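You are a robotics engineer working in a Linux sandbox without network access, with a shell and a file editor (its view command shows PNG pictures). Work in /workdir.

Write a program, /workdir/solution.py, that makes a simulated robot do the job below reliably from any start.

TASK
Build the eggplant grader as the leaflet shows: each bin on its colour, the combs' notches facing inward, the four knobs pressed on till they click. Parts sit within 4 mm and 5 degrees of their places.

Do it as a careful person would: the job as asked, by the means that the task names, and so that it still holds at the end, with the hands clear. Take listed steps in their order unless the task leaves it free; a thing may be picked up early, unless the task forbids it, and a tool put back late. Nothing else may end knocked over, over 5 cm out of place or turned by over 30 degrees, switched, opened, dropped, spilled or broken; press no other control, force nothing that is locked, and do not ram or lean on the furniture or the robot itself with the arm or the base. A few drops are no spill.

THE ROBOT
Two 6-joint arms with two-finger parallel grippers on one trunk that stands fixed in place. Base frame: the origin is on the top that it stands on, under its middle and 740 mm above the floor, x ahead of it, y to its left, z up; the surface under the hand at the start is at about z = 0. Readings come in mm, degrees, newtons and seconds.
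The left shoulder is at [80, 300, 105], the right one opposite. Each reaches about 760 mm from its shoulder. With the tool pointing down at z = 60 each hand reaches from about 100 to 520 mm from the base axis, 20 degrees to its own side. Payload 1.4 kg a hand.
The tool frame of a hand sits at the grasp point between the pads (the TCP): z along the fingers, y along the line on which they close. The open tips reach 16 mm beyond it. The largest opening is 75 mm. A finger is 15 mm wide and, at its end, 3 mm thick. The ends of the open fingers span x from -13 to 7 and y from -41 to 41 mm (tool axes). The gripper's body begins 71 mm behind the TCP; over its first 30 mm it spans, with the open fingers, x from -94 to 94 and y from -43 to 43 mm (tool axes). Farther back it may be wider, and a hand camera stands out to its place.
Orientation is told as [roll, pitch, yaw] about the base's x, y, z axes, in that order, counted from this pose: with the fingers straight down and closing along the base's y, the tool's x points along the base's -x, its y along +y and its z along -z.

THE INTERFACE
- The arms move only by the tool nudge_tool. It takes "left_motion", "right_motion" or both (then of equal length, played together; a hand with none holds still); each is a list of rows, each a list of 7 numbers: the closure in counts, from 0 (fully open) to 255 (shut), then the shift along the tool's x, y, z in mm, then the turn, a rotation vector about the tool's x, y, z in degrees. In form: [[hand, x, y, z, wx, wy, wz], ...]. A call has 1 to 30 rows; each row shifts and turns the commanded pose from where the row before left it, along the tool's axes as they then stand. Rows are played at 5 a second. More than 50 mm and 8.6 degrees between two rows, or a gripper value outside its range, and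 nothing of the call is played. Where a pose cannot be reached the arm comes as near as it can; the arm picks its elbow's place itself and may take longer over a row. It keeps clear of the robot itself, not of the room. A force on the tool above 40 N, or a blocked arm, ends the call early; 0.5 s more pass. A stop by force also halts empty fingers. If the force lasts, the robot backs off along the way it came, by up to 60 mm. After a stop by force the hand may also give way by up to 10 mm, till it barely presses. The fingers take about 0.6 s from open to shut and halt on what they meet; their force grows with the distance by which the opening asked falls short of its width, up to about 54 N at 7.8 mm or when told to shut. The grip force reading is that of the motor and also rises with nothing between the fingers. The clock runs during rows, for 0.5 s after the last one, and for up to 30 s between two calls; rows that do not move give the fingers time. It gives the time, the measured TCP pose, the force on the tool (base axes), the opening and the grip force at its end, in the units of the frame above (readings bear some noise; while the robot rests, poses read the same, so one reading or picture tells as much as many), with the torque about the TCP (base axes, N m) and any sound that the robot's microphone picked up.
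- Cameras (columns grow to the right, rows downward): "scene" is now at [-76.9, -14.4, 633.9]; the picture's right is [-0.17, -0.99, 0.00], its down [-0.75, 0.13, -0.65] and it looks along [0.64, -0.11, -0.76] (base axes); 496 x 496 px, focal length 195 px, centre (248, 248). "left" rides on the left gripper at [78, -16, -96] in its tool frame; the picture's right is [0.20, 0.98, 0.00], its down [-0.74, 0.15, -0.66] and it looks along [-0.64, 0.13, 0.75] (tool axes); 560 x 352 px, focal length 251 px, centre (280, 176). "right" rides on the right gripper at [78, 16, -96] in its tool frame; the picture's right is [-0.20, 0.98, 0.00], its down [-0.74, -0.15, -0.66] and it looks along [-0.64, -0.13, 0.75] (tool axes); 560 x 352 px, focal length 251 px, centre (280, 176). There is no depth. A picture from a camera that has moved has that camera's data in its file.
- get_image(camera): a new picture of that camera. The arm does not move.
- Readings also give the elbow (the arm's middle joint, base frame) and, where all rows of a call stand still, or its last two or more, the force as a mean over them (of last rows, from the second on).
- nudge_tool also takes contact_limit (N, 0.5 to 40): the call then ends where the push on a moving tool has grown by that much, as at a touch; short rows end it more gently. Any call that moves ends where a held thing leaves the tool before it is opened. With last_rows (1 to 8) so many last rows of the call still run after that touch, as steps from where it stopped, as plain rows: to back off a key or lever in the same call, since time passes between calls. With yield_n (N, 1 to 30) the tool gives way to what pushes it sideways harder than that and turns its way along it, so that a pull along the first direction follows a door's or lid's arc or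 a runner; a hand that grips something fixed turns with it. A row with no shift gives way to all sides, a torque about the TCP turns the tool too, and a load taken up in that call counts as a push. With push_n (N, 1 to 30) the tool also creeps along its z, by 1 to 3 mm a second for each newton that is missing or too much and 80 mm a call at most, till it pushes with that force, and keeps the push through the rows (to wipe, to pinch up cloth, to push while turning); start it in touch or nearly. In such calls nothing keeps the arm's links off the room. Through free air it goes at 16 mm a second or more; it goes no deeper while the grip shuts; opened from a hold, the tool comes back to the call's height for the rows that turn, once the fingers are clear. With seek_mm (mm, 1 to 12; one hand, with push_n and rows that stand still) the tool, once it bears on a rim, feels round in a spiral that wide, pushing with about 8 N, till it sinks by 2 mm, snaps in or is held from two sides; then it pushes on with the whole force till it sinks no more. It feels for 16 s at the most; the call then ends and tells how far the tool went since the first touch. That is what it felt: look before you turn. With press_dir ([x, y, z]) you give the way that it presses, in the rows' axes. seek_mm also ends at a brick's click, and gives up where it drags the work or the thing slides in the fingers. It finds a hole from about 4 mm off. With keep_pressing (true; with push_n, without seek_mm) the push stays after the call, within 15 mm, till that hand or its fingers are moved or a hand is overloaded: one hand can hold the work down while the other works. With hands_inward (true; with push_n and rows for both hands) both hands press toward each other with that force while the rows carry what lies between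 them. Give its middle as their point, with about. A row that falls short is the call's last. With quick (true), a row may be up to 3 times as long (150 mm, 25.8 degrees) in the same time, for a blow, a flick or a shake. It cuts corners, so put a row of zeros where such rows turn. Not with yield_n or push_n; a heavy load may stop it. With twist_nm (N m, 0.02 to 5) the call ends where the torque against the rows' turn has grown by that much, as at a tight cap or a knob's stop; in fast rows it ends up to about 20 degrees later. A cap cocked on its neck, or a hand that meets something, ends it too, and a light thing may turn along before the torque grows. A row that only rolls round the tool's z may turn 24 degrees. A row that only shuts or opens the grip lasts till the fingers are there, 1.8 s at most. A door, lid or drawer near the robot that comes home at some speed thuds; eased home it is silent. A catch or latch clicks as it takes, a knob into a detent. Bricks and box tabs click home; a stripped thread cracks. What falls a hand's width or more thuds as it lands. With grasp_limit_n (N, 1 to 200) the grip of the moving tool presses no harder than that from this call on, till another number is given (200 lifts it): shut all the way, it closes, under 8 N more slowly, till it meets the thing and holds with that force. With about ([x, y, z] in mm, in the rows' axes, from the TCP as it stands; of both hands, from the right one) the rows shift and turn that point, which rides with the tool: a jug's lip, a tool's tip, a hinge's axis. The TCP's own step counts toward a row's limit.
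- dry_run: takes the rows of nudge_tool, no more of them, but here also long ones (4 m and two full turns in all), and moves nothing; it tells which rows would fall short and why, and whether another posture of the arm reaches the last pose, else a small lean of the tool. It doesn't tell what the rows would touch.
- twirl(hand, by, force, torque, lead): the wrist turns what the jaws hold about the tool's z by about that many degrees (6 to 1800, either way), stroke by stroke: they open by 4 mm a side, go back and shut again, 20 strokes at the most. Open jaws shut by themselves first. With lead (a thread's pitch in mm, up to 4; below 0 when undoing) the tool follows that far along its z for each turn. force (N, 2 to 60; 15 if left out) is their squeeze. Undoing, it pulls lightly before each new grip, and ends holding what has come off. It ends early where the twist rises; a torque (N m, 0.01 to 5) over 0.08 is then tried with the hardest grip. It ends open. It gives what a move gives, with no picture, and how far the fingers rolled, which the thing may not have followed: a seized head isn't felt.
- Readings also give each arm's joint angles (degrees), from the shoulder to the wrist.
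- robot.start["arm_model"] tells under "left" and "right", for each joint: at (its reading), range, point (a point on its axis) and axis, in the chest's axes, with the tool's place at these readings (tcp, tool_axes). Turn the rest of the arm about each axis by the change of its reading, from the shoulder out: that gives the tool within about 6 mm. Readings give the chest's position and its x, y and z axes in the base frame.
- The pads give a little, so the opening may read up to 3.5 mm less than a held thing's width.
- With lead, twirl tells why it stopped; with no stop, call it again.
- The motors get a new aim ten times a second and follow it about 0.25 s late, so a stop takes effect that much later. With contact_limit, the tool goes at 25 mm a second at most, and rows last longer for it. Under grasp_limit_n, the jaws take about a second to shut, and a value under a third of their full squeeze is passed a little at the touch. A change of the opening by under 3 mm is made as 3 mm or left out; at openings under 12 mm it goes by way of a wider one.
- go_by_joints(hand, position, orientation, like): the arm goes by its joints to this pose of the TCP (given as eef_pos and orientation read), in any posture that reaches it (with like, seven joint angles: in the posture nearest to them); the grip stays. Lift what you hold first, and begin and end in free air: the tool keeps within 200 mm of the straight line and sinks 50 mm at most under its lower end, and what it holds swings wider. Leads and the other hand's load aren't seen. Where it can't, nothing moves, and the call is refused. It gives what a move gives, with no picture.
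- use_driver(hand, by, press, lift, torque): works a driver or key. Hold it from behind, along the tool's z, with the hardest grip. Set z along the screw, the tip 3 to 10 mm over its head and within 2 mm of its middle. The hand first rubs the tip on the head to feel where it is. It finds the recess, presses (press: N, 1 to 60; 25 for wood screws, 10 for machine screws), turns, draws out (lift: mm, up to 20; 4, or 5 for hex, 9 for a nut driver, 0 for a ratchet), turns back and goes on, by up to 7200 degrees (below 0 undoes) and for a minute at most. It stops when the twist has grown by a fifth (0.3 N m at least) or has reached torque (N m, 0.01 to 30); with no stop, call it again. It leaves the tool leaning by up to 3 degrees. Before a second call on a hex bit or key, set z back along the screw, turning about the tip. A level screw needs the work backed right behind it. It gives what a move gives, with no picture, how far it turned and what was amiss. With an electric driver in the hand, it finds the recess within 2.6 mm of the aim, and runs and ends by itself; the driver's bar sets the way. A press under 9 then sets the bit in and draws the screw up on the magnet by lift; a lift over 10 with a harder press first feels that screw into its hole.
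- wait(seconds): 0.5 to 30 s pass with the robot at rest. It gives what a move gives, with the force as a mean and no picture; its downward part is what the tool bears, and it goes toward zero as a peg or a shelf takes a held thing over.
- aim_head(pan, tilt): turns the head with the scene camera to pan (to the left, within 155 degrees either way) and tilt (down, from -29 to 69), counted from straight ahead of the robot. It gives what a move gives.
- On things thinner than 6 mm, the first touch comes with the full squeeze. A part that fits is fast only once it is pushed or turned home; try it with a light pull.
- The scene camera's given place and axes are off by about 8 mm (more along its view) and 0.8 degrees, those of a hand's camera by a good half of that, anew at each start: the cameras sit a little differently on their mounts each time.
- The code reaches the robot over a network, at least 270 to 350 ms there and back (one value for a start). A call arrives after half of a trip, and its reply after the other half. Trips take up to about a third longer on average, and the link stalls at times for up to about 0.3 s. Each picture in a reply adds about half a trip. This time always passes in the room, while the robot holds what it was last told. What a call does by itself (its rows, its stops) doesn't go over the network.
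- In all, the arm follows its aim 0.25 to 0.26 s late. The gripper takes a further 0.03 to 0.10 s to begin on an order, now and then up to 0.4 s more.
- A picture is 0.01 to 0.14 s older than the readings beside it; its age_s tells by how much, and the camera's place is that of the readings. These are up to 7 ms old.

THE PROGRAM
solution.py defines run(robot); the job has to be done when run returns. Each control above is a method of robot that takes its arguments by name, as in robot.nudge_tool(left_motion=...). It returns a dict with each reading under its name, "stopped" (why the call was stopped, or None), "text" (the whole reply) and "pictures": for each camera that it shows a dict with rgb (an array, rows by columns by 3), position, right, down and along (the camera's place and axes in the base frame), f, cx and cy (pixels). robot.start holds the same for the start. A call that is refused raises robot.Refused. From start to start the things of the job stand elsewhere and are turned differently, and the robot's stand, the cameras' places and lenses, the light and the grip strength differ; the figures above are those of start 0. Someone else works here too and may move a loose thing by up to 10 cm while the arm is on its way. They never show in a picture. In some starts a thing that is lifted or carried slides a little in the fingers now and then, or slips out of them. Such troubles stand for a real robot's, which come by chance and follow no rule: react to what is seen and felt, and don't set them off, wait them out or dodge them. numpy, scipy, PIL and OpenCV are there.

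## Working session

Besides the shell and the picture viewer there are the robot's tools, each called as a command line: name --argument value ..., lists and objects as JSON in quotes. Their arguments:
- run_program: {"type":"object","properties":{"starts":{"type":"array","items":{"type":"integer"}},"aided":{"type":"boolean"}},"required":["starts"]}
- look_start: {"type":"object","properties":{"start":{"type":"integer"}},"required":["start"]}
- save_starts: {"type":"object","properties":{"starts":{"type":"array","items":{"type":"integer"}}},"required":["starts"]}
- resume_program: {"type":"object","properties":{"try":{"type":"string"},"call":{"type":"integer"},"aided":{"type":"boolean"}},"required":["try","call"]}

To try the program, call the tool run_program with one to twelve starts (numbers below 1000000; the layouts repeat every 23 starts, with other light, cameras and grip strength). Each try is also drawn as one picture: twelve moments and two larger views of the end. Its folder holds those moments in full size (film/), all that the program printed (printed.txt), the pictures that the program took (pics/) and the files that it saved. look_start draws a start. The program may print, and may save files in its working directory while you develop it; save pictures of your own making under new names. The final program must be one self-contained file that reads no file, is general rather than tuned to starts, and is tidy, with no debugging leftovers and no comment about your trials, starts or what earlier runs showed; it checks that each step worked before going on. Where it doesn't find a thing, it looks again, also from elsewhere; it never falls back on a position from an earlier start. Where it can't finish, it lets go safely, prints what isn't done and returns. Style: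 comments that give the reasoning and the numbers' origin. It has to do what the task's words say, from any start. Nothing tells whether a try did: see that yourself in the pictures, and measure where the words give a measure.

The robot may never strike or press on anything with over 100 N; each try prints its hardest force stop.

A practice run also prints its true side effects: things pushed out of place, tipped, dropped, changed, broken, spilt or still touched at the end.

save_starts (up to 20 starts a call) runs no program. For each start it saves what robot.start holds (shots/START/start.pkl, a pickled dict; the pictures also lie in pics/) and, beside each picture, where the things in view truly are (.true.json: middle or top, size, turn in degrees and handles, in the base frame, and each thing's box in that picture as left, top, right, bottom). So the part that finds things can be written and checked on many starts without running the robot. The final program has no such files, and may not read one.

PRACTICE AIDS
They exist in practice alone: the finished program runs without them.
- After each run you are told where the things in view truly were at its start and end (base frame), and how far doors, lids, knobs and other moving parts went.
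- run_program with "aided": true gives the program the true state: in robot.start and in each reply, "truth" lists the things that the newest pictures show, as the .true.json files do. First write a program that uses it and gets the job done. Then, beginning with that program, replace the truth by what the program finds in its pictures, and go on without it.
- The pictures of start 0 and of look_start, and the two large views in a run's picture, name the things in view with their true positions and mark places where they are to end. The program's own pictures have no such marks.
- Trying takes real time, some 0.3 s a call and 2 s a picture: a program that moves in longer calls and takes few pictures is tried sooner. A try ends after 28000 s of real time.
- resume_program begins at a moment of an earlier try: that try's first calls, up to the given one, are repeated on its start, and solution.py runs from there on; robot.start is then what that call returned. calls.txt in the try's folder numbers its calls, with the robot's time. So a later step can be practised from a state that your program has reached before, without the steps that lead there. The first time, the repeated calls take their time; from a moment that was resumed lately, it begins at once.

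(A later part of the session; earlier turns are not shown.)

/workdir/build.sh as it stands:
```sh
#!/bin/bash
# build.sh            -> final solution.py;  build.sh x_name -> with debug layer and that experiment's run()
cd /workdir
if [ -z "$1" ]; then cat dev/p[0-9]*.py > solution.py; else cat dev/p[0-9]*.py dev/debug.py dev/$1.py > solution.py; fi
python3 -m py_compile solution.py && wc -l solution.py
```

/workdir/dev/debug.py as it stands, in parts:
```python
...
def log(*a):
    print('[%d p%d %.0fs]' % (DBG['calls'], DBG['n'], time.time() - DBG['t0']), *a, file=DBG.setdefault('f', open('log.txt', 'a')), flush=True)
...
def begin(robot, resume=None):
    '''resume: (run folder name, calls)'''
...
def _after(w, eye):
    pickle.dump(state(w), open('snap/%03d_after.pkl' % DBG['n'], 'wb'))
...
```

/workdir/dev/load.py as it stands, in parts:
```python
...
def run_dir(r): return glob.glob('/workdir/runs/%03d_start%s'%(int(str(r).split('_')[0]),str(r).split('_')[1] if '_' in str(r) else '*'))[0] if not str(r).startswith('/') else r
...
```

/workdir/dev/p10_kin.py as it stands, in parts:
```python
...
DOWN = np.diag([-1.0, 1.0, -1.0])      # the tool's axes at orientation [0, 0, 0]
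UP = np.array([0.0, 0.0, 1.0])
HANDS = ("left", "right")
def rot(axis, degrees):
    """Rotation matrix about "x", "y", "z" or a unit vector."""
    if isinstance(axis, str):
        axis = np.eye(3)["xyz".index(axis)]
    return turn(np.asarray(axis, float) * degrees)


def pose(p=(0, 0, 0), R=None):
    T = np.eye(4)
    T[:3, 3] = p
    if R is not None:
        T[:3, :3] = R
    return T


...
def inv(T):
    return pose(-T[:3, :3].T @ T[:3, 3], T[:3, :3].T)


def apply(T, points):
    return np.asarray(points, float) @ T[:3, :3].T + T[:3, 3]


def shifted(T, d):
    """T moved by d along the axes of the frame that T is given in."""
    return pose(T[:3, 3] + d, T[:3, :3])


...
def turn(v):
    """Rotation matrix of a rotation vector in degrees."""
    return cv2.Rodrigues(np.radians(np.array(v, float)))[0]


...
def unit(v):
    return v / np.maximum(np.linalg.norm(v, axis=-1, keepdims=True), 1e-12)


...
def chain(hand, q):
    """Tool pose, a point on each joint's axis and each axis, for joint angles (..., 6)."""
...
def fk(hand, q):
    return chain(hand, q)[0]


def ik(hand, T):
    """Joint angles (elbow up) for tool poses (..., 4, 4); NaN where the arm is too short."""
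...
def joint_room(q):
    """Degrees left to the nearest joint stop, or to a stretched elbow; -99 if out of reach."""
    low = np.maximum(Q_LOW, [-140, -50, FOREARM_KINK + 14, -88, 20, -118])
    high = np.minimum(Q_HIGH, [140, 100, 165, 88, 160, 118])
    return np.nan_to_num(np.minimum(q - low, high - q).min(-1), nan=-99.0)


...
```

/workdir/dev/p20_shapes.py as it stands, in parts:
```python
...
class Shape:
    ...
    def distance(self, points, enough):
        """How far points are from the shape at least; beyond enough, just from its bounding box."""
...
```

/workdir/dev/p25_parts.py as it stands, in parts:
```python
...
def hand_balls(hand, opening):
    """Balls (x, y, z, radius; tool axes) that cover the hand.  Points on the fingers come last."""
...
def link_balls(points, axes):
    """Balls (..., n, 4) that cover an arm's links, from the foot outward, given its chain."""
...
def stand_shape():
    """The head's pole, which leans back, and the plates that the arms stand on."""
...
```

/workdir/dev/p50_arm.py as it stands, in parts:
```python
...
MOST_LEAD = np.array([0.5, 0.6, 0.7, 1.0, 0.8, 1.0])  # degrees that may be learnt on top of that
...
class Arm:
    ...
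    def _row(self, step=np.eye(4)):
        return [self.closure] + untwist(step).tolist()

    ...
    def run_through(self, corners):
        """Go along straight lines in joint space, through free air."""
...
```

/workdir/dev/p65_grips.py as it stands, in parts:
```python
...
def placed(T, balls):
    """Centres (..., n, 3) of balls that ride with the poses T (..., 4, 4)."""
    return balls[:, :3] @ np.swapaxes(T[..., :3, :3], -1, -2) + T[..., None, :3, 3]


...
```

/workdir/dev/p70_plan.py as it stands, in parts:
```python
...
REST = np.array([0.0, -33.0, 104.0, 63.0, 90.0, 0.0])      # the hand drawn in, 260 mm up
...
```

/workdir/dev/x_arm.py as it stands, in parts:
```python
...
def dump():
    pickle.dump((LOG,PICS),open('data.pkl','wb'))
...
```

```bash
cd /workdir; cat > dev/t_lead.py <<'E'
exec(open('/workdir/dev/load.py').read())
r,a,b,k=sys.argv[1],int(sys.argv[2]),int(sys.argv[3]),int(sys.argv[4])
for n in range(a,b,int(sys.argv[5]) if len(sys.argv)>5 else 1):
    s=pickle.load(open(run_dir(r)+'/snap/%03d.pkl'%n,'rb'));A=s['state']['arms'][k]
    print(n,s['calls'],A['command_known'],'lead',A['lead'],'cmd-read',ik(HANDS[k],A['command'])-A['read'],'read',A['read'].round())
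E
OMP_NUM_THREADS=1 python3 dev/t_lead.py 27_41 18 28 1; OMP_NUM_THREADS=1 python3 dev/t_lead.py 27_35 8 80 0 5
```

```text
18 49 True lead [ 0.08  0.12 -0.16 -0.09  0.02  0.04] cmd-read [ 0.36 -0.23  0.24 -0.4   0.19 -0.12] read [  1. -33. 104.  61.  89.  -5.]
19 52 True lead [-0.04  0.04 -0.03 -0.16 -0.05 -0.07] cmd-read [ 0.04  0.06  0.47  0.07 -0.42  0.01] read [ 11. -22. 129.  76.  78.  58.]
20 55 True lead [ 0.04  0.03  0.04  0.09 -0.03 -0.07] cmd-read [ 0.01  0.44 -0.41  0.17  0.32 -0.12] read [ -6.  40.  57.  72.  94. -84.]
21 61 True lead [ 0.49 -0.41  0.49 -0.14  0.15  0.38] cmd-read [ 1.7  -1.25  1.56 -0.5   0.74  3.08] read [ 77. -34. 141.  73. 110.  86.]
22 64 True lead [ 0.04 -0.6   0.7  -0.59 -0.1   0.49] cmd-read [-1.63 -1.09  2.91 -2.66 -0.73  0.32] read [-16.  34.  80.  28.  80. -19.]
23 66 True lead [-0.41 -0.6   0.7  -1.   -0.46  0.35] cmd-read [-1.66 -0.82  2.76 -2.69 -1.28  0.45] read [-15.  38.  78.  26.  80. -18.]
24 74 True lead [-0.5  -0.6   0.7  -1.   -0.8   0.18] cmd-read [-1.53 -1.53  2.61 -1.68 -0.95  0.  ] read [-9. 16. 99. 51. 98. 29.]
25 76 True lead [-0.5  -0.6   0.7  -1.   -0.8   0.15] cmd-read [-1.73 -0.76  2.3  -2.04 -1.46 -0.07] read [-10.  18. 102.  45.  98.  28.]
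26 84 True lead [-0.5  -0.6   0.7  -1.   -0.68 -0.05] cmd-read [-1.13 -1.1   2.32 -1.83 -1.06 -0.21] read [11. 24. 89. 42. 92.  4.]
27 86 True lead [-0.5  -0.6   0.7  -1.   -0.8   0.07] cmd-read [-1.46 -0.89  2.23 -1.87 -0.63  0.14] read [10. 27. 91. 38. 93.  4.]
8 26 True lead [-0.07  0.1  -0.18  0.18  0.06  0.04] cmd-read [ 0.04  0.41 -0.76  0.59  0.46 -0.22] read [ -17.   15.   90.   83.  146. -101.]
13 37 True lead [-0.26  0.18 -0.23  0.19 -0.06  0.02] cmd-read [-0.32  0.   -0.06 -0.07 -0.54  0.05] read [  2. -33. 105.  66.  91.   1.]
18 49 True lead [-0.06  0.17 -0.01  0.07 -0.11  0.02] cmd-read [-0.29  0.44 -0.01  0.2   0.14 -0.39] read [ -8.  -4. 103.  76.  99. -87.]
23 60 True lead [-0.08  0.37 -0.47  0.29 -0.13  0.  ] cmd-read [-0.04  0.24 -0.51  0.19  0.02  0.06] read [  1. -33. 105.  65.  91.   1.]
28 76 True lead [-0.5   0.38  0.05  0.31 -0.34  0.63] cmd-read [-1.43  0.27 -0.27  0.54 -0.47  0.89] read [  2. -34. 105.  66.  91.   1.]
33 95 True lead [-0.5   0.38  0.05  0.31 -0.34  0.63] cmd-read [-1.4   0.33 -0.09  0.5  -0.45  0.92] read [  2. -34. 105.  66.  91.   1.]
38 113 True lead [-0.5   0.38  0.05  0.31 -0.34  0.63] cmd-read [-1.4   0.39 -0.07  0.51 -0.45  0.92] read [  2. -34. 105.  66.  91.   1.]
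43 123 True lead [-0.5   0.38  0.05  0.31 -0.34  0.63] cmd-read [-1.4   0.41 -0.1   0.53 -0.45  0.92] read [  2. -34. 105.  66.  91.   1.]
48 143 True lead [-0.5   0.38  0.05  0.31 -0.34  0.63] cmd-read [-1.36  0.41 -0.07  0.5  -0.42  0.95] read [  2. -34. 105.  66.  91.   1.]
53 160 True lead [-0.5   0.38  0.05  0.31 -0.34  0.63] cmd-read [-1.36  0.43 -0.08  0.48 -0.42  0.95] read [  2. -34. 105.  66.  91.   1.]
58 182 True lead [-0.5   0.29  0.45 -0.17 -0.44  0.75] cmd-read [-1.54  0.77 -0.01  0.07 -0.63  0.7 ] read [ -8.   4. 102.  58.  74.  85.]
63 194 True lead [-0.5   0.49  0.7  -0.44 -0.53  0.53] cmd-read [-1.68  1.04  0.61 -0.41 -0.31  0.37] read [ -0.  49.  55.  59.  94. -83.]
68 221 True lead [-0.5   0.21  0.7  -0.45 -0.69  0.34] cmd-read [-1.45  0.55  0.55 -0.26 -0.62 -0.1 ] read [  0.  36.  47.  77. 106. -25.]
73 239 True lead [-0.5   0.23  0.25 -0.21 -0.57  0.39] cmd-read [-1.64  0.14  0.11  0.44 -0.34  0.83] read [  3. -34. 105.  65.  91.   1.]
78 251 True lead [-0.5   0.23  0.25 -0.21 -0.57  0.39] cmd-read [-1.77  0.09  0.16  0.33 -0.43  0.74] read [  3. -34. 105.  65.  91.   1.]
```

```bash
cd /workdir; OMP_NUM_THREADS=1 python3 dev/t_lead.py 27_35 22 29 0 1; grep -n "go_by" runs/027_start35/calls.txt runs/027_start41/calls.txt; sed -n '/^\[6[0-9] /p;/^\[7[0-9] /p' runs/027_start35/log.txt | sed -E 's/ +/ /g' | cut -c1-150 | grep -v "confirmed\|found" | head -30; sed -n 58,76p runs/027_start35/calls.txt | tr '\n' ';'; grep -n "def ik" -A48 dev/p10_kin.py
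```

```text
22 58 True lead [-0.08  0.37 -0.47  0.29 -0.13  0.  ] cmd-read [-0.04  0.23 -0.48  0.17  0.02  0.06] read [  1. -33. 105.  65.  91.   1.]
23 60 True lead [-0.08  0.37 -0.47  0.29 -0.13  0.  ] cmd-read [-0.04  0.24 -0.51  0.19  0.02  0.06] read [  1. -33. 105.  65.  91.   1.]
24 62 True lead [-0.08  0.37 -0.47  0.29 -0.13  0.  ] cmd-read [-0.04  0.24 -0.51  0.19  0.02  0.06] read [  1. -33. 105.  65.  91.   1.]
25 65 True lead [-0.08  0.37 -0.47  0.29 -0.13  0.  ] cmd-read [-0.08  0.24 -0.51  0.19 -0.01  0.03] read [  1. -33. 105.  65.  91.   1.]
26 69 True lead [-0.16  0.2  -0.08  0.3  -0.17  0.45] cmd-read [ 0.08 -0.06  0.46  0.22 -0.39  2.26] read [-34. -38. 140.  78.  69.  87.]
27 72 True lead [-0.5   0.22  0.13  0.31 -0.4   0.6 ] cmd-read [-1.25  0.49  0.19 -0.06 -0.53  0.36] read [  6. -13. 114.  59. 115. -46.]
28 76 True lead [-0.5   0.38  0.05  0.31 -0.34  0.63] cmd-read [-1.43  0.27 -0.27  0.54 -0.47  0.89] read [  2. -34. 105.  66.  91.   1.]
runs/027_start35/calls.txt:1:1 1.8 s go_by_joints
runs/027_start35/calls.txt:3:3 6.8 s go_by_joints
runs/027_start41/calls.txt:1:1 1.8 s go_by_joints
runs/027_start41/calls.txt:3:3 6.8 s go_by_joints
runs/027_start41/calls.txt:59:59 186.2 s go_by_joints
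runs/027_start41/calls.txt:102:102 273.7 s go_by_joints
[60 p23 150s] look right leaflet base greenco whiteco knob knob 
[60 p23 151s] route right 1 [ 253.8 -486.9 106.7]
[62 p24 154s] look right base yellowb orangeb redbin 
[62 p24 155s] route right 1 [ 438.1 -515.1 153. ]
[65 p25 161s] look right bluebin knob knob 
[65 p25 162s] route right 1 [ 290.6 -300. 264.3]
[67 p25 167s] route left 1 [216.3 314.8 108.3]
[69 p26 172s] look left leaflet base combhol greenco whiteco keeperb knob 
[69 p26 174s] route left 2 [332.5 218.9 163.7]
[72 p27 181s] look left leaflet combhol greenco whiteco rodrest rod rod rod rod keeperb keeperb 
[72 p27 181s] move right cost 0.6 direct lean 23 grasp [ 0. 0. 10.5] lean 23
[72 p27 181s] route left 1 [290.6 300. 264.3]
[74 p27 184s] route right 1 [ 465.9 -278.8 54. ]
[76 p28 187s] look right leaflet base redbin bluebin knob knob MISSED orangeb
[77 p28 189s] go right True err [ 1.1 -0. 2. 0.1 -0.1 -0.2] F [0.2 0.5 0.9] w 36.1
[78 p29 189s] look right leaflet base redbin bluebin knob knob MISSED orangeb
[79 p29 190s] go right True err [-0.5 -2.2 0.4 0.1 -0.1 -0.1] F [ 0. -0.2 0.8] w 36.1
58 181.8 s get_image;59 189.5 s nudge_tool;60 189.9 s get_image;61 195.2 s nudge_tool;62 195.6 s get_image;63 203.2 s nudge_tool;64 207.3 s nudge_tool;65 207.8 s get_image;66 215.3 s nudge_tool;67 217.0 s nudge_tool;68 224.0 s nudge_tool;69 224.4 s get_image;70 232.4 s nudge_tool;71 235.5 s nudge_tool;72 236.0 s get_image;73 240.9 s nudge_tool;74 242.6 s nudge_tool;75 247.1 s nudge_tool;76 247.5 s get_image;168:def ik(hand, T):
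169-    """Joint angles (elbow up) for tool poses (..., 4, 4); NaN where the arm is too short."""
170-    R = T[..., :3, :3]
171-    cross = T[..., :3, 3] - R @ WRIST_TO_TCP - ARM_AXIS[hand]
172-    q1 = np.degrees(np.arctan2(cross[..., 1], cross[..., 0]))
173-    M = _turns(2, -q1) @ R @ DOWN      # = Ry(pitch) Rx(90 - q5) Rz(-q6)
174-    q5 = 90 + np.degrees(np.arcsin(np.clip(M[..., 1, 2], -1, 1)))
175-    pitch = np.arctan2(M[..., 0, 2], M[..., 2, 2])
176-    q6 = -np.degrees(np.arctan2(M[..., 1, 0], M[..., 1, 1]))
177-    out = np.hypot(cross[..., 0], cross[..., 1]) + WRIST_DROP * np.sin(pitch) - SHOULDER[0]
178-    up = cross[..., 2] + WRIST_DROP * np.cos(pitch) - SHOULDER[1]
179-    span = np.hypot(out, up)
180-    with np.errstate(invalid="ignore"):
181-        bend = np.arccos((span ** 2 - UPPER_ARM ** 2 - FOREARM ** 2) / (2 * UPPER_ARM * FOREARM))
182-    q2 = np.degrees(np.arctan2(out, up)
183-                    - np.arctan2(FOREARM * np.sin(bend), UPPER_ARM + FOREARM * np.cos(bend)))
184-    q3 = np.degrees(bend) + FOREARM_KINK
185-    q4 = 180 + np.degrees(pitch) - q2 - q3
186-    return np.stack([q1, q2, q3, q4, q5, q6], -1)
187-
188-
189-def joint_room(q):
190-    """Degrees left to the nearest joint stop, or to a stretched elbow; -99 if out of reach."""
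191-    low = np.maximum(Q_LOW, [-140, -50, FOREARM_KINK + 14, -88, 20, -118])
192-    high = np.minimum(Q_HIGH, [140, 100, 165, 88, 160, 118])
193-    return np.nan_to_num(np.minimum(q - low, high - q).min(-1), nan=-99.0)
194-
195-
196-def read_pose(reading, hand):
197-    R = Rotation.from_euler("xyz", reading[hand + "_orientation"], degrees=True).as_matrix()
198-    return pose(reading[hand + "_eef_pos"], R @ DOWN)
```

```bash
cd /workdir
cat > dev/x_guard.py <<'E'
def run(robot):
    job = begin(robot); w, planner = job.world, job.planner
    for arm in w.arms: arm.run_through([REST])
    rnd = np.random.default_rng(int(time.time() * 1000) % 100000)
    out = []
    for n in range(320):
        arm = w.arms[n % 2]; hand = arm.name; s = 1 if hand == 'left' else -1
        while True:
            p = np.array([rnd.uniform(20, 200), s * rnd.uniform(-330, 480), rnd.uniform(15, 130)])
            R = turn(np.r_[rnd.normal(size=2) * 25, 0]) @ rot('z', rnd.uniform(0, 360)) @ DOWN
            goal = ik(hand, pose(p, R))
            if joint_room(goal) > 2 and abs(goal[0]) < 115: break
        T = fk(hand, goal)
        way = unit(rnd.normal(size=3) * 0.4 + [1, 0, 0.5])
        pre = ik(hand, shifted(T, way * 150))
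        if not joint_room(pre) > 2: continue
        start = ik(hand, arm.command)
        mid = np.r_[pre[0], start[1:4], pre[4:]]
        poses = [fk(hand, q) for q in (mid / 2 + start / 2, mid, mid / 2 + pre / 2)] + [shifted(T, way * d) for d in np.linspace(150, 0, 26)]
        rows = [arm._row(inv(a) @ b) for a, b in zip([arm.command] + poses, poses)]
        try: r = robot.dry_run(**{hand + '_motion': rows})
        except robot.Refused as e: log('refused', e); continue
        text = r['text'] if isinstance(r, dict) else r
        out.append((hand, np.array(poses), text))
        if n < 6: log(text[:700])
        if n % 20 == 0: pickle.dump(out, open('guard.pkl', 'wb'))
    pickle.dump(out, open('guard.pkl', 'wb'))
    print(len(out))
E
./build.sh x_guard
```

```text
2859 solution.py
```

run_program --starts '[0,18,20,12]'

```text
start 0: the program ran to its end; ended at 66 s after 181 calls; force stops 0; side effects: none; picture: runs/028_start0/film.png
truly, at the start (base frame, mm): grader base middle [340.0, -113.0, 16.0], turned -90.0 degrees; size bin middle [221.0, -436.0, 20.0], turned 83.0 degrees; size bin middle [313.0, -337.0, 20.0], turned -99.0 degrees; size bin middle [372.0, -554.0, 20.0], turned -86.0 degrees; size bin middle [535.0, -525.0, 20.0], turned 28.0 degrees; tall comb middle [294.0, 179.0, 72.0], turned -82.0 degrees; keeper bar middle [291.0, 252.0, 7.0], turned -93.0 degrees; short comb middle [302.0, 125.0, 60.0], turned -82.0 degrees; keeper bar middle [228.0, 321.0, 7.0], turned 79.0 degrees; grading rod middle [522.0, 238.0, 18.0], turned 176.0 degrees; grading rod middle [553.0, 236.0, 18.0], turned 176.0 degrees; grading rod middle [584.0, 234.0, 18.0], turned 176.0 degrees; grading rod middle [615.0, 232.0, 18.0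], turned 176.0 degrees; push knob middle [490.0, -319.0, 9.0], turned 126.0 degrees; push knob middle [240.0, -563.0, 9.0], turned 131.0 degrees; push knob middle [489.0, -131.0, 9.0], turned 65.0 degrees
truly, at the end (base frame, mm): grader base middle [340.0, -113.0, 16.0], turned -90.0 degrees; size bin middle [221.0, -436.0, 20.0], turned 83.0 degrees; size bin middle [313.0, -337.0, 20.0], turned -99.0 degrees; size bin middle [372.0, -554.0, 20.0], turned -86.0 degrees; size bin middle [535.0, -525.0, 20.0], turned 28.0 degrees; tall comb middle [294.0, 179.0, 72.0], turned -82.0 degrees; keeper bar middle [291.0, 252.0, 7.0], turned -93.0 degrees; short comb middle [302.0, 125.0, 60.0], turned -82.0 degrees; keeper bar middle [228.0, 321.0, 7.0], turned 79.0 degrees; grading rod middle [522.0, 238.0, 18.0], turned 176.0 degrees; grading rod middle [553.0, 236.0, 18.0], turned 176.0 degrees; grading rod middle [584.0, 234.0, 18.0], turned 176.0 degrees; grading rod middle [615.0, 232.0, 18.0], turned 176.0 degrees; push knob middle [240.0, -563.0, 9.0], turned 131.0 degrees; comb holder middle [298.0, 152.0, 11.0], turned -82.0 degrees; rod rest middle [568.0, 235.0, 9.0], turned -94.0 degrees
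177

start 18: the program ran to its end; ended at 61 s after 171 calls; force stops 0; side effects: none; picture: runs/028_start18/film.png
truly, at the start (base frame, mm): grader base middle [355.0, -102.0, 16.0], turned -90.0 degrees; size bin middle [270.0, -414.0, 20.0], turned -91.0 degrees; size bin middle [319.0, -311.0, 20.0], turned -90.0 degrees; size bin middle [266.0, -557.0, 20.0], turned 36.0 degrees; size bin middle [473.0, -525.0, 20.0], turned 150.0 degrees; tall comb middle [336.0, 166.0, 72.0], turned -94.0 degrees; keeper bar middle [106.0, 153.0, 7.0], turned -88.0 degrees; short comb middle [332.0, 112.0, 60.0], turned -94.0 degrees; keeper bar middle [256.0, 292.0, 7.0], turned -117.0 degrees; grading rod middle [527.0, 266.0, 18.0], turned 167.0 degrees; grading rod middle [557.0, 259.0, 18.0], turned 167.0 degrees; grading rod middle [587.0, 252.0, 18.0], turned 167.0 degrees; grading rod middle [617.0, 245.0, 18.0], turned 167.0 degrees; push knob middle [504.0, -231.0, 9.0], turned -112.0 degrees; push knob middle [132.0, -198.0, 9.0], turned 158.0 degrees; push knob middle [424.0, -377.0, 9.0], turned 35.0 degrees
truly, at the end (base frame, mm): grader base middle [355.0, -102.0, 16.0], turned -90.0 degrees; size bin middle [270.0, -414.0, 20.0], turned -91.0 degrees; size bin middle [319.0, -311.0, 20.0], turned -90.0 degrees; size bin middle [266.0, -557.0, 20.0], turned 36.0 degrees; size bin middle [473.0, -525.0, 20.0], turned 150.0 degrees; tall comb middle [336.0, 166.0, 72.0], turned -94.0 degrees; keeper bar middle [106.0, 153.0, 7.0], turned -88.0 degrees; short comb middle [332.0, 112.0, 60.0], turned -94.0 degrees; keeper bar middle [256.0, 292.0, 7.0], turned -117.0 degrees; grading rod middle [527.0, 266.0, 18.0], turned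 167.0 degrees; grading rod middle [557.0, 259.0, 18.0], turned 167.0 degrees; grading rod middle [587.0, 252.0, 18.0], turned 167.0 degrees; grading rod middle [617.0, 245.0, 18.0], turned 167.0 degrees; push knob middle [504.0, -231.0, 9.0], turned -112.0 degrees; push knob middle [132.0, -198.0, 9.0], turned 158.0 degrees; push knob middle [424.0, -377.0, 9.0], turned 35.0 degrees
167

start 20: the program ran to its end; ended at 68 s after 176 calls; force stops 0; side effects: none; picture: runs/028_start20/film.png
truly, at the start (base frame, mm): grader base middle [355.0, -102.0, 16.0], turned -90.0 degrees; size bin middle [286.0, -410.0, 20.0], turned -97.0 degrees; size bin middle [362.0, -321.0, 20.0], turned -88.0 degrees; size bin middle [182.0, -565.0, 20.0], turned 68.0 degrees; size bin middle [560.0, -459.0, 20.0], turned 70.0 degrees; tall comb middle [299.0, 182.0, 72.0], turned -84.0 degrees; keeper bar middle [342.0, 247.0, 7.0], turned -87.0 degrees; short comb middle [305.0, 129.0, 60.0], turned -84.0 degrees; keeper bar middle [303.0, 372.0, 7.0], turned 35.0 degrees; grading rod middle [534.0, 276.0, 18.0], turned 157.0 degrees; grading rod middle [562.0, 264.0, 18.0], turned 157.0 degrees; grading rod middle [591.0, 252.0, 18.0], turned 157.0 degrees; grading rod middle [619.0, 239.0, 18.0], turned 157.0 degrees; push knob middle [509.0, -252.0, 9.0], turned 110.0 degrees; push knob middle [446.0, -520.0, 9.0], turned -61.0 degrees; push knob middle [142.0, -204.0, 9.0], turned -145.0 degrees
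truly, at the end (base frame, mm): grader base middle [355.0, -102.0, 16.0], turned -90.0 degrees; size bin middle [286.0, -410.0, 20.0], turned -97.0 degrees; size bin middle [362.0, -321.0, 20.0], turned -88.0 degrees; size bin middle [182.0, -565.0, 20.0], turned 68.0 degrees; size bin middle [560.0, -459.0, 20.0], turned 70.0 degrees; tall comb middle [299.0, 182.0, 72.0], turned -84.0 degrees; keeper bar middle [342.0, 247.0, 7.0], turned -87.0 degrees; short comb middle [305.0, 129.0, 60.0], turned -84.0 degrees; keeper bar middle [303.0, 372.0, 7.0], turned 35.0 degrees; grading rod middle [534.0, 276.0, 18.0], turned 157.0 degrees; grading rod middle [562.0, 264.0, 18.0], turned 157.0 degrees; grading rod middle [591.0, 252.0, 18.0], turned 157.0 degrees; grading rod middle [619.0, 239.0, 18.0], turned 157.0 degrees; push knob middle [142.0, -204.0, 9.0], turned -145.0 degrees; comb holder middle [302.0, 156.0, 11.0], turned -84.0 degrees; rod rest middle [576.0, 258.0, 9.0], turned -113.0 degrees
172

start 12: the program ran to its end; ended at 68 s after 178 calls; force stops 0; side effects: none; picture: runs/028_start12/film.png
truly, at the start (base frame, mm): grader base middle [306.0, -101.0, 16.0], turned -82.0 degrees; size bin middle [192.0, -431.0, 20.0], turned -107.0 degrees; size bin middle [256.0, -332.0, 20.0], turned -91.0 degrees; size bin middle [220.0, -579.0, 20.0], turned 124.0 degrees; size bin middle [608.0, -486.0, 20.0], turned -86.0 degrees; tall comb middle [330.0, 170.0, 72.0], turned -90.0 degrees; keeper bar middle [341.0, 222.0, 7.0], turned -93.0 degrees; short comb middle [330.0, 116.0, 60.0], turned -90.0 degrees; keeper bar middle [382.0, 354.0, 7.0], turned 111.0 degrees; grading rod middle [545.0, 251.0, 18.0], turned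 172.0 degrees; grading rod middle [575.0, 247.0, 18.0], turned 172.0 degrees; grading rod middle [606.0, 243.0, 18.0], turned 172.0 degrees; grading rod middle [637.0, 238.0, 18.0], turned 172.0 degrees; push knob middle [510.0, -352.0, 9.0], turned -145.0 degrees; push knob middle [474.0, -60.0, 9.0], turned -157.0 degrees; push knob middle [497.0, -511.0, 9.0], turned 75.0 degrees
truly, at the end (base frame, mm): grader base middle [306.0, -101.0, 16.0], turned -82.0 degrees; size bin middle [192.0, -431.0, 20.0], turned -107.0 degrees; size bin middle [256.0, -332.0, 20.0], turned -91.0 degrees; size bin middle [220.0, -579.0, 20.0], turned 124.0 degrees; size bin middle [608.0, -486.0, 20.0], turned -86.0 degrees; tall comb middle [330.0, 170.0, 72.0], turned -90.0 degrees; keeper bar middle [341.0, 222.0, 7.0], turned -93.0 degrees; short comb middle [330.0, 116.0, 60.0], turned -90.0 degrees; keeper bar middle [382.0, 354.0, 7.0], turned 111.0 degrees; grading rod middle [545.0, 251.0, 18.0], turned 172.0 degrees; grading rod middle [575.0, 247.0, 18.0], turned 172.0 degrees; grading rod middle [606.0, 243.0, 18.0], turned 172.0 degrees; grading rod middle [637.0, 238.0, 18.0], turned 172.0 degrees; push knob middle [510.0, -352.0, 9.0], turned -145.0 degrees; push knob middle [497.0, -511.0, 9.0], turned 75.0 degrees; comb holder middle [330.0, 143.0, 11.0], turned -90.0 degrees
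174
```

```bash
cd /workdir; grep -v refused runs/028_start0/log.txt | head -8 | cut -c1-700; grep refused runs/028_start0/log.txt | cut -c1-200 | head -3; python3 - <<'E'
import pickle,glob,re,collections
c=collections.Counter()
for f in glob.glob('/workdir/runs/028_*/guard.pkl'):
    for h,p,t in pickle.load(open(f,'rb')):
        for m in set(re.findall(r'row \d+: ([^;]*);',t)): c[m]+=1
print(c)
E
```

```text
[4 p0 7s] every row is in reach
[4 p0 7s] every row is in reach
Counter({"the arm would meet the robot's body": 271, 'the arm would meet the other arm': 22})
```

```bash
cd /workdir; cat > dev/t_guard.py <<'E'
exec(open('/workdir/dev/load.py').read())
S=[];OK=[]
for f in glob.glob('/workdir/runs/028_*/guard.pkl'):
    for h,P,t in pickle.load(open(f,'rb')):
        m=re.findall(r'row (\d+): ([^;]*); short by ([\d.]+) mm and ([\d.]+)',t)
        if m and len(S)<2: print(t[:500])
        first=int(m[0][0]) if m else 30
        OK+=[(h,T) for T in P[3:first-1]]
        if m and 'body' in m[0][1] and first>4: S.append((h,P[first-1],float(m[0][2]),float(m[0][3])))
print(len(S),len(OK), np.percentile([s[2] for s in S],[0,10,50,90]))
def balls(h,T):
    q=ik(h,T);T,p,a=chain(h,q);hb=hand_balls(h,75.0)
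    return q,link_balls(p,a),np.c_[apply(T,hb[:,:3]),hb[:,3]]
stand=stand_shape()
def feats(h,T):
    q,L,H=balls(h,T);o='left' if h=='right' else 'right'
    B=np.r_[L,H];n=len(L)
    own=cdist(B[11:,:3],L[:6,:3])-B[11:,3:]-L[:6,3]
    st=stand.distance(B[2:,:3],200)-B[2:,3]
    O=balls(o,fk(o,REST))[1]
    oth=cdist(B[2:,:3],O[:,:3])-B[2:,3:]-O[:,3]
    i,j=np.unravel_index(own.argmin(),own.shape);k,l=np.unravel_index(oth.argmin(),oth.shape)
    return q,own.min(),i+11,j,st.min(),st.argmin()+2,oth.min(),k+2,l,B
if __name__=='__main__':
  pickle.dump((S,OK),open('/workdir/dev/guard.pkl','wb'))
  for h,T,a,b in S[:70]:
    q,own,i,j,st,k,oth,m,l,B=feats(h,T)
    print(h[0],T[:3,3].round(),q.round(),'own %.0f %d-%d stand %.0f %d oth %.0f %d-%d'%(own,i,j,st,k,oth,m,l))
E
OMP_NUM_THREADS=1 python3 dev/t_guard.py | sed -E 's/\. / /g; s/\.\]/]/g; s/ +/ /g'
```

```text
right hand would fall short: row 25, 26, 27, 28, 29 (row 25: the arm would meet the robot's body; short by 6.0 mm and 0.0 degrees; no clear posture reaches the last pose from here)
left hand would fall short: row 20, 21, 22, 23, 24, 25, 26, 27, 28, 29 (row 20: the arm would meet the robot's body; short by 7.0 mm and 0.0 degrees; no clear posture reaches the last pose from here; it does with the tool turned by [3.0, 25.0, 16.0] degrees about the base axes)
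263 15202 [3 4 6 8]
r [ 205 -268 80] [ 85 -1 154 66 145 -10] own -6 18-2 stand 8 26 oth 316 17-1
l [211 286 95] [-47 -20 137 68 54 8] own -7 18-2 stand 71 37 oth 376 16-1
r [118 92 98] [100 23 95 46 143 10] own 118 11-5 stand -7 18 oth 74 141-1
l [106 16 39] [-90 -5 131 38 89 76] own 86 11-5 stand -15 25 oth 209 16-3
r [ 227 -261 42] [-22 -2 137 58 47 -27] own -4 18-1 stand 85 18 oth 494 98-1
r [ 85 -80 111] [101 -6 116 77 98 -82] own 100 11-5 stand -6 35 oth 220 16-5
r [171 -46 123] [ 98 16 111 71 147 -13] own 65 18-4 stand -11 16 oth 158 16-1
r [137 -30 36] [ 96 36 98 75 132 11] own 83 18-4 stand -14 34 oth 94 16-1
r [ 125 -189 74] [ 78 3 124 78 103 -2] own -1 18-3 stand 34 141 oth 233 16-1
l [ 60 -68 51] [-80 16 105 45 123 51] own 109 11-5 stand 1 40 oth 106 141-1
l [ 66 -113 19] [-94 23 101 42 93 87] own 113 11-5 stand 8 33 oth 80 16-3
r [ 86 -144 42] [ 81 -24 141 66 105 105] own 41 33-1 stand 16 44 oth 303 16-1
r [149 13 31] [ 79 27 93 68 112 60] own 119 11-5 stand -13 18 oth 114 16-1
l [95 9 29] [-78 29 94 70 105 19] own 98 18-4 stand -6 67 oth 114 16-1
r [ 146 -240 109] [ 29 -30 130 85 72 -70] own 14 96-1 stand 79 67 oth 422 86-1
l [190 396 72] [ 11 -20 136 61 68 8] own -9 18-2 stand 84 115 oth 484 6-7
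r [ 137 -215 66] [ 26 -22 137 78 90 80] own 20 31-1 stand 49 67 oth 354 18-1
l [195 283 31] [ 28 6 136 64 121 11] own -15 18-2 stand 67 133 oth 512 43-1
r [ 107 -149 23] [ 57 -7 138 54 73 -12] own -2 18-2 stand 34 64 oth 304 141-1
l [136 181 16] [-19 -15 150 64 135 109] own 25 31-1 stand -2 42 oth 385 141-1
r [ 191 -337 104] [-55 -35 138 80 74 85] own 19 84-1 stand 78 67 oth 392 6-6
r [ 145 -402 107] [-54 -36 132 69 85 -10] own -13 18-2 stand 78 43 oth 391 6-6
r [ 164 -252 33] [ 35 -21 143 70 82 -88] own 13 32-1 stand 23 102 oth 408 25-1
r [ 30 -125 22] [ 93 6 126 70 98 91] own 87 46-0 stand 4 16 oth 209 16-1
r [ 51 23 106] [ 70 2 117 57 59 109] own 99 11-5 stand -0 43 oth 182 18-4
l [141 203 70] [-27 -32 141 68 96 -46] own 14 133-1 stand 39 101 oth 401 18-1
r [ 133 -383 55] [-24 -11 136 77 92 -72] own 21 131-1 stand 43 122 oth 491 6-8
r [ 228 -206 47] [ 40 -24 142 44 101 -6] own -4 18-1 stand 68 133 oth 393 36-1
r [72 11 76] [ 93 -22 145 10 108 36] own 71 11-4 stand -2 133 oth 202 101-1
r [ 177 -243 52] [-40 1 150 66 53 34] own 3 31-1 stand 28 35 oth 484 43-1
l [ 59 -69 85] [-101 18 95 56 75 38] own 118 11-5 stand -10 31 oth 91 16-5
l [162 225 57] [-52 -9 133 68 78 -1] own -14 18-2 stand 27 43 oth 340 16-1
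r [ 151 -222 96] [ 49 -31 133 72 96 1] own -14 18-2 stand 65 98 oth 381 16-15
l [133 10 72] [-88 20 97 71 80 46] own 116 11-5 stand 10 86 oth 119 16-3
r [114 23 60] [ 94 3 121 33 113 -21] own 95 11-5 stand 5 26 oth 153 86-1
r [140 -79 63] [ 92 0 124 55 117 -17] own 53 18-2 stand 19 36 oth 198 16-3
l [ 44 -96 24] [-75 18 121 19 119 -90] own 95 11-5 stand -3 130 oth 113 43-0
l [184 328 42] [ 29 -32 146 67 117 89] own 8 31-1 stand 41 37 oth 438 6-6
r [124 -70 37] [ 88 22 107 69 110 4] own 67 18-3 stand 8 139 oth 125 16-1
l [ 64 -134 90] [-92 25 83 50 77 -22] own 127 11-5 stand -25 18 oth 48 86-2
l [ 95 -112 20] [-95 19 112 26 80 71] own 103 11-5 stand -1 23 oth 93 36-1
r [ 25 -132 35] [ 93 -5 132 59 89 36] own 72 18-2 stand -2 36 oth 230 16-1
r [103 -46 100] [ 83 -19 127 56 108 97] own 90 11-5 stand -20 18 oth 255 132-1
r [ 60 94 116] [107 34 73 76 123 -43] own 130 18-5 stand -8 12 oth 69 16-5
l [196 307 37] [ 31 -43 153 61 127 82] own 9 31-1 stand 31 18 oth 416 6-6
r [173 169 34] [ 91 29 127 -35 122 -79] own 90 11-5 stand -2 15 oth 46 86-1
r [84 61 70] [105 34 85 68 136 6] own 120 18-5 stand -16 18 oth 90 16-4
r [ 106 -377 54] [-70 7 131 85 70 -74] own 11 97-1 stand 3 43 oth 537 2-1
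l [108 16 93] [-99 -22 142 19 60 14] own 69 18-1 stand 11 31 oth 225 86-1
r [143 -33 47] [ 92 7 120 60 108 -99] own 96 11-5 stand -3 25 oth 177 16-1
r [103 -20 24] [ 84 22 103 62 96 5] own 102 18-3 stand -6 94 oth 114 16-1
r [ 86 155 81] [ 95 42 58 74 126 61] own 141 11-5 stand 47 98 oth 0 16-4
l [175 298 83] [-44 -32 141 77 76 61] own 6 31-1 stand 56 46 oth 409 16-1
l [190 253 70] [ -49 -40 145 73 53 -102] own 9 32-1 stand 52 94 oth 366 18-1
r [ 70 -11 94] [ 83 -30 145 16 84 12] own 71 11-4 stand 7 98 oth 237 101-1
l [112 -92 78] [-100 17 108 30 52 34] own 107 11-5 stand -14 15 oth 85 141-1
l [153 221 103] [-20 -45 137 81 89 -95] own 15 34-1 stand 73 98 oth 377 18-1
r [159 80 29] [ 88 16 116 30 106 -91] own 100 11-5 stand -2 141 oth 124 16-2
r [ 226 -363 116] [ 18 -27 136 64 139 28] own -5 18-1 stand 99 18 oth 477 17-15
l [138 306 32] [ 19 -27 148 65 92 -17] own -8 18-2 stand 8 98 oth 463 6-7
r [ 157 -348 14] [-59 4 140 70 85 83] own 19 51-0 stand 21 26 oth 533 2-1
l [ 42 -65 74] [-80 9 112 41 133 69] own 103 11-5 stand -4 41 oth 142 106-1
l [157 218 36] [-68 -23 145 60 79 38] own 22 31-1 stand 16 49 oth 319 16-1
l [ 91 -39 115] [-96 -15 132 29 81 99] own 85 11-5 stand -8 26 oth 170 98-1
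l [ 57 -11 23] [-61 16 134 27 138 -86] own 83 11-5 stand -14 97 oth 198 43-0
l [ 67 -80 52] [-99 21 99 46 72 25] own 114 11-5 stand -4 31 oth 83 141-1
r [ 61 -146 63] [ 83 -13 131 72 98 74] own 53 78-1 stand 40 32 oth 270 16-1
l [158 206 60] [ 5 -32 150 61 121 -26] own 12 32-1 stand 31 95 oth 429 43-1
l [131 173 38] [-90 -15 142 70 80 104] own 19 35-1 stand 26 16 oth 285 16-1
r [106 -63 58] [ 93 4 118 58 111 6] own 60 18-2 stand 7 103 oth 178 16-3
```

```bash
cd /workdir; cat > dev/t_guard2.py <<'E'
exec(open('/workdir/dev/load.py').read())
from scipy.optimize import least_squares
S,OK=pickle.load(open('/workdir/dev/guard.pkl','rb'))
rnd=np.random.default_rng(0)
def prep(L):
    Ts,Ps,sg=[],[],[]
    for h,T,*_ in L:
        q=ik(h,T)
        if np.isnan(q).any(): continue
        T,p,a=chain(h,q);Ts.append(T);Ps.append(p[:5]);sg.append(1 if h=='left' else -1)
    return np.array(Ts),np.array(Ps),np.array(sg)
A=prep(S);B=prep(OK)
def seg(P,a,b):
    d=b-a;t=np.clip(((P-a)*d).sum(-1)/(d*d).sum(-1),0,1);return np.linalg.norm(P-a-t[...,None]*d,axis=-1)
H0=np.array([(0,0,0,35),(0,0,-40,40),(-55,0,-75,45),(0,0,-80,45),(55,0,-90,40),(80,0,-108,30),(-44,0,-148,45)],float)
def dist(v,D,full=False):
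    T,P,sg=D;H=v[:4*len(H0)].reshape(-1,4);u=v[4*len(H0):]
    C=np.concatenate([placed(T,H),P[:,3:4],P[:,4:5]],1);r=np.r_[H[:,3],u[0],u[1]]
    foot,sh,el=P[:,0:1],P[:,1:2],P[:,2:3];m=np.array([1,-1,1])
    d=[seg(C,foot,foot+u[2]*UP)-u[3],seg(C,sh,el)-u[4],seg(C,np.array([u[5],0,u[6]]),np.array([u[7],0,u[8]]))-u[9],seg(C,foot*m,foot*m+u[2]*UP)-u[3],
       seg(C,np.array([u[10],-u[13],u[11]]),np.array([u[10],u[13],u[11]]))-u[12]]
    d=np.array(d)-r;d[:2,:,-2:]+=100
    if full: return d
    d=d.transpose(1,0,2).reshape(len(C),-1);m=d.min(1)
    return m-1.5*np.log(np.exp(-(d-m[:,None])/1.5).sum(1))
v0=np.r_[H0.ravel(),45,45,100,50,40,15,20,-165,450,40,0,0,10,200]
near=np.argsort(dist(v0,B))[:2500];Bn=tuple(x[near] for x in B)
f=lambda v:np.r_[dist(v,A)+3,0.7*np.minimum(dist(v,Bn),0),0.08*(v-v0)]
r=least_squares(f,v0,loss='soft_l1',f_scale=3,max_nfev=60);v=r.x
np.set_printoptions(precision=0)
print(v[:4*len(H0)].reshape(-1,4),v[4*len(H0):])
print('fail',np.percentile(dist(v,A),[0,5,25,50,75,95,99,100]),'ok',np.percentile(dist(v,B),[0,.1,.5,1,2]))
d=dist(v,A,True);import collections
print(collections.Counter(np.unravel_index(d[:,i].argmin(),d[:,i].shape)[0].item() for i in range(d.shape[1])),collections.Counter(np.unravel_index(d[:,i].argmin(),d[:,i].shape)[1].item() for i in range(d.shape[1])))
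for i in np.argsort(-dist(v,A))[:8]: print(A[0][i][:3,3],ik(HANDS[int(A[2][i]<0)],A[0][i]),dist(v,A)[i].round(),d[:,i].min(1))
E
OMP_NUM_THREADS=1 python3 dev/t_guard2.py
```

```text
[[  -9.   27.    4.   32.]
 [  -7.    1.  -44.   31.]
 [ -41.    7.  -80.   71.]
 [ -29.  -24.  -49.   55.]
 [  67.   -8. -122.   15.]
 [  94.   -5. -110.    9.]
 [ -33.   -3. -152.   40.]] [  68.   31.   87.   53.   40.    3.   47. -166.  450.   31.   17.    6.   -3.  200.]
fail [-24. -14.  -5.   1.  10.  24.  34.  45.] ok [-21. -13.  -6.  -2.   2.]
Counter({1: 113, 2: 109, 0: 28, 3: 9, 4: 4}) Counter({2: 83, 5: 67, 3: 61, 0: 37, 7: 9, 4: 4, 6: 2})
[ 92. 442.  19.] [ 84.  -7. 138.  59.  84. -50.] 45.0 [ 45.  50. 372. 641. 207.]
[ 174. -166.   36.] [ 90. -19. 151.  44. 125. -29.] 40.0 [ 45.  41.  75. 316.  55.]
[155. 107.  60.] [ 91.  45.  65.  72. 127.  -7.] 35.0 [267. 127.  85.  35.  68.]
[  65. -465.   25.] [-72. -25. 147.  49.  93. -57.] 33.0 [ 40.  33. 370. 634. 221.]
[  61. -146.   63.] [ 83. -13. 131.  72.  98.  74.] 32.0 [ 41.  32.  65. 300.  40.]
[ 86. 155.  81.] [ 95.  42.  58.  74. 126.  61.] 28.0 [338. 184.  49.  28.  67.]
[109. 174.  19.] [-67.  -7. 138.  65.  77. -74.] 28.0 [ 28.  35.  87. 323.  71.]
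[132. 414.   6.] [ 63. -12. 144.  57.  80. -66.] 28.0 [ 28.  29. 356. 605. 194.]
```

```bash
cd /workdir; cat > dev/t_lead2.py <<'E'
exec(open('/workdir/dev/load.py').read())
for d in sorted(glob.glob('/workdir/runs/026_*')):
    rows=[]
    for f in sorted(glob.glob(d+'/snap/*_after.pkl')):
        s=pickle.load(open(f,'rb'))
        for k,A in enumerate(s['arms']):
            rows.append((int(f[-13:-10]),k,(np.abs(A['lead'])/MOST_LEAD).max(),np.abs(ik(HANDS[k],A['command'])-A['read']).max() if A['held'] is None else 0,A['held'] is not None))
    r=np.array(rows)
    print(d[-7:],'sat',[(int(a[0]),'lr'[int(a[1])],int(a[4])) for a in r if a[2]>0.98][:8],(r[:,2]>0.98).sum(),'cmd-read max',np.nanpercentile(r[:,3],[90,99,100]))
E
OMP_NUM_THREADS=1 python3 dev/t_lead2.py
```

```text
start10 sat [(3, 'l', 0), (4, 'l', 0), (5, 'l', 0), (69, 'r', 1), (136, 'l', 0), (137, 'l', 1), (138, 'l', 1), (139, 'l', 1)] 13 cmd-read max [0.74 1.03 1.33]
start11 sat [(50, 'r', 0), (55, 'r', 1), (56, 'r', 1), (57, 'r', 1), (58, 'r', 0), (59, 'r', 0), (73, 'r', 0), (74, 'r', 0)] 23 cmd-read max [0.8  1.19 1.42]
start12 sat [(50, 'r', 1), (51, 'r', 1), (53, 'r', 0), (108, 'l', 1), (109, 'l', 1), (110, 'l', 1), (111, 'l', 1), (112, 'l', 1)] 94 cmd-read max [1.01 1.69 2.16]
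start13 sat [(89, 'l', 1), (104, 'l', 1), (105, 'l', 1), (106, 'l', 1), (114, 'l', 1), (115, 'l', 1), (186, 'r', 0), (187, 'r', 0)] 21 cmd-read max [0.91 1.29 2.52]
start14 sat [(55, 'r', 0), (56, 'r', 0), (57, 'r', 0), (58, 'r', 0), (81, 'r', 0), (82, 'r', 0), (83, 'r', 0), (84, 'r', 0)] 46 cmd-read max [0.83 1.2  1.24]
start15 sat [(29, 'l', 0), (30, 'l', 0), (31, 'l', 0), (32, 'l', 0), (33, 'l', 0), (34, 'l', 0), (35, 'l', 0), (36, 'l', 0)] 91 cmd-read max [0.93 1.4  2.34]
start16 sat [(58, 'r', 0), (59, 'r', 0), (60, 'r', 0), (61, 'r', 0), (78, 'r', 1), (79, 'r', 1), (80, 'r', 1), (81, 'r', 0)] 68 cmd-read max [0.96 1.5  1.6 ]
start17 sat [(120, 'l', 1), (121, 'l', 1), (122, 'l', 1), (123, 'l', 1), (124, 'l', 1), (134, 'l', 1), (135, 'l', 1), (136, 'l', 1)] 49 cmd-read max [1.04 1.39 1.78]
start18 sat [(110, 'l', 0), (128, 'l', 1), (129, 'l', 1), (130, 'l', 1), (131, 'l', 0), (132, 'l', 0), (146, 'l', 1), (147, 'l', 1)] 9 cmd-read max [0.88 1.5  2.82]
start19 sat [(213, 'l', 1), (214, 'l', 1), (215, 'l', 1), (221, 'l', 0), (222, 'l', 0)] 5 cmd-read max [0.81 1.27 1.99]
start20 sat [(74, 'r', 0), (98, 'l', 0), (99, 'l', 0)] 3 cmd-read max [0.8  1.15 1.89]
start21 sat [(109, 'l', 0), (110, 'l', 0), (123, 'r', 0), (124, 'r', 0), (125, 'r', 0), (126, 'l', 1), (126, 'r', 0), (127, 'l', 1)] 19 cmd-read max [0.87 1.42 1.83]
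```

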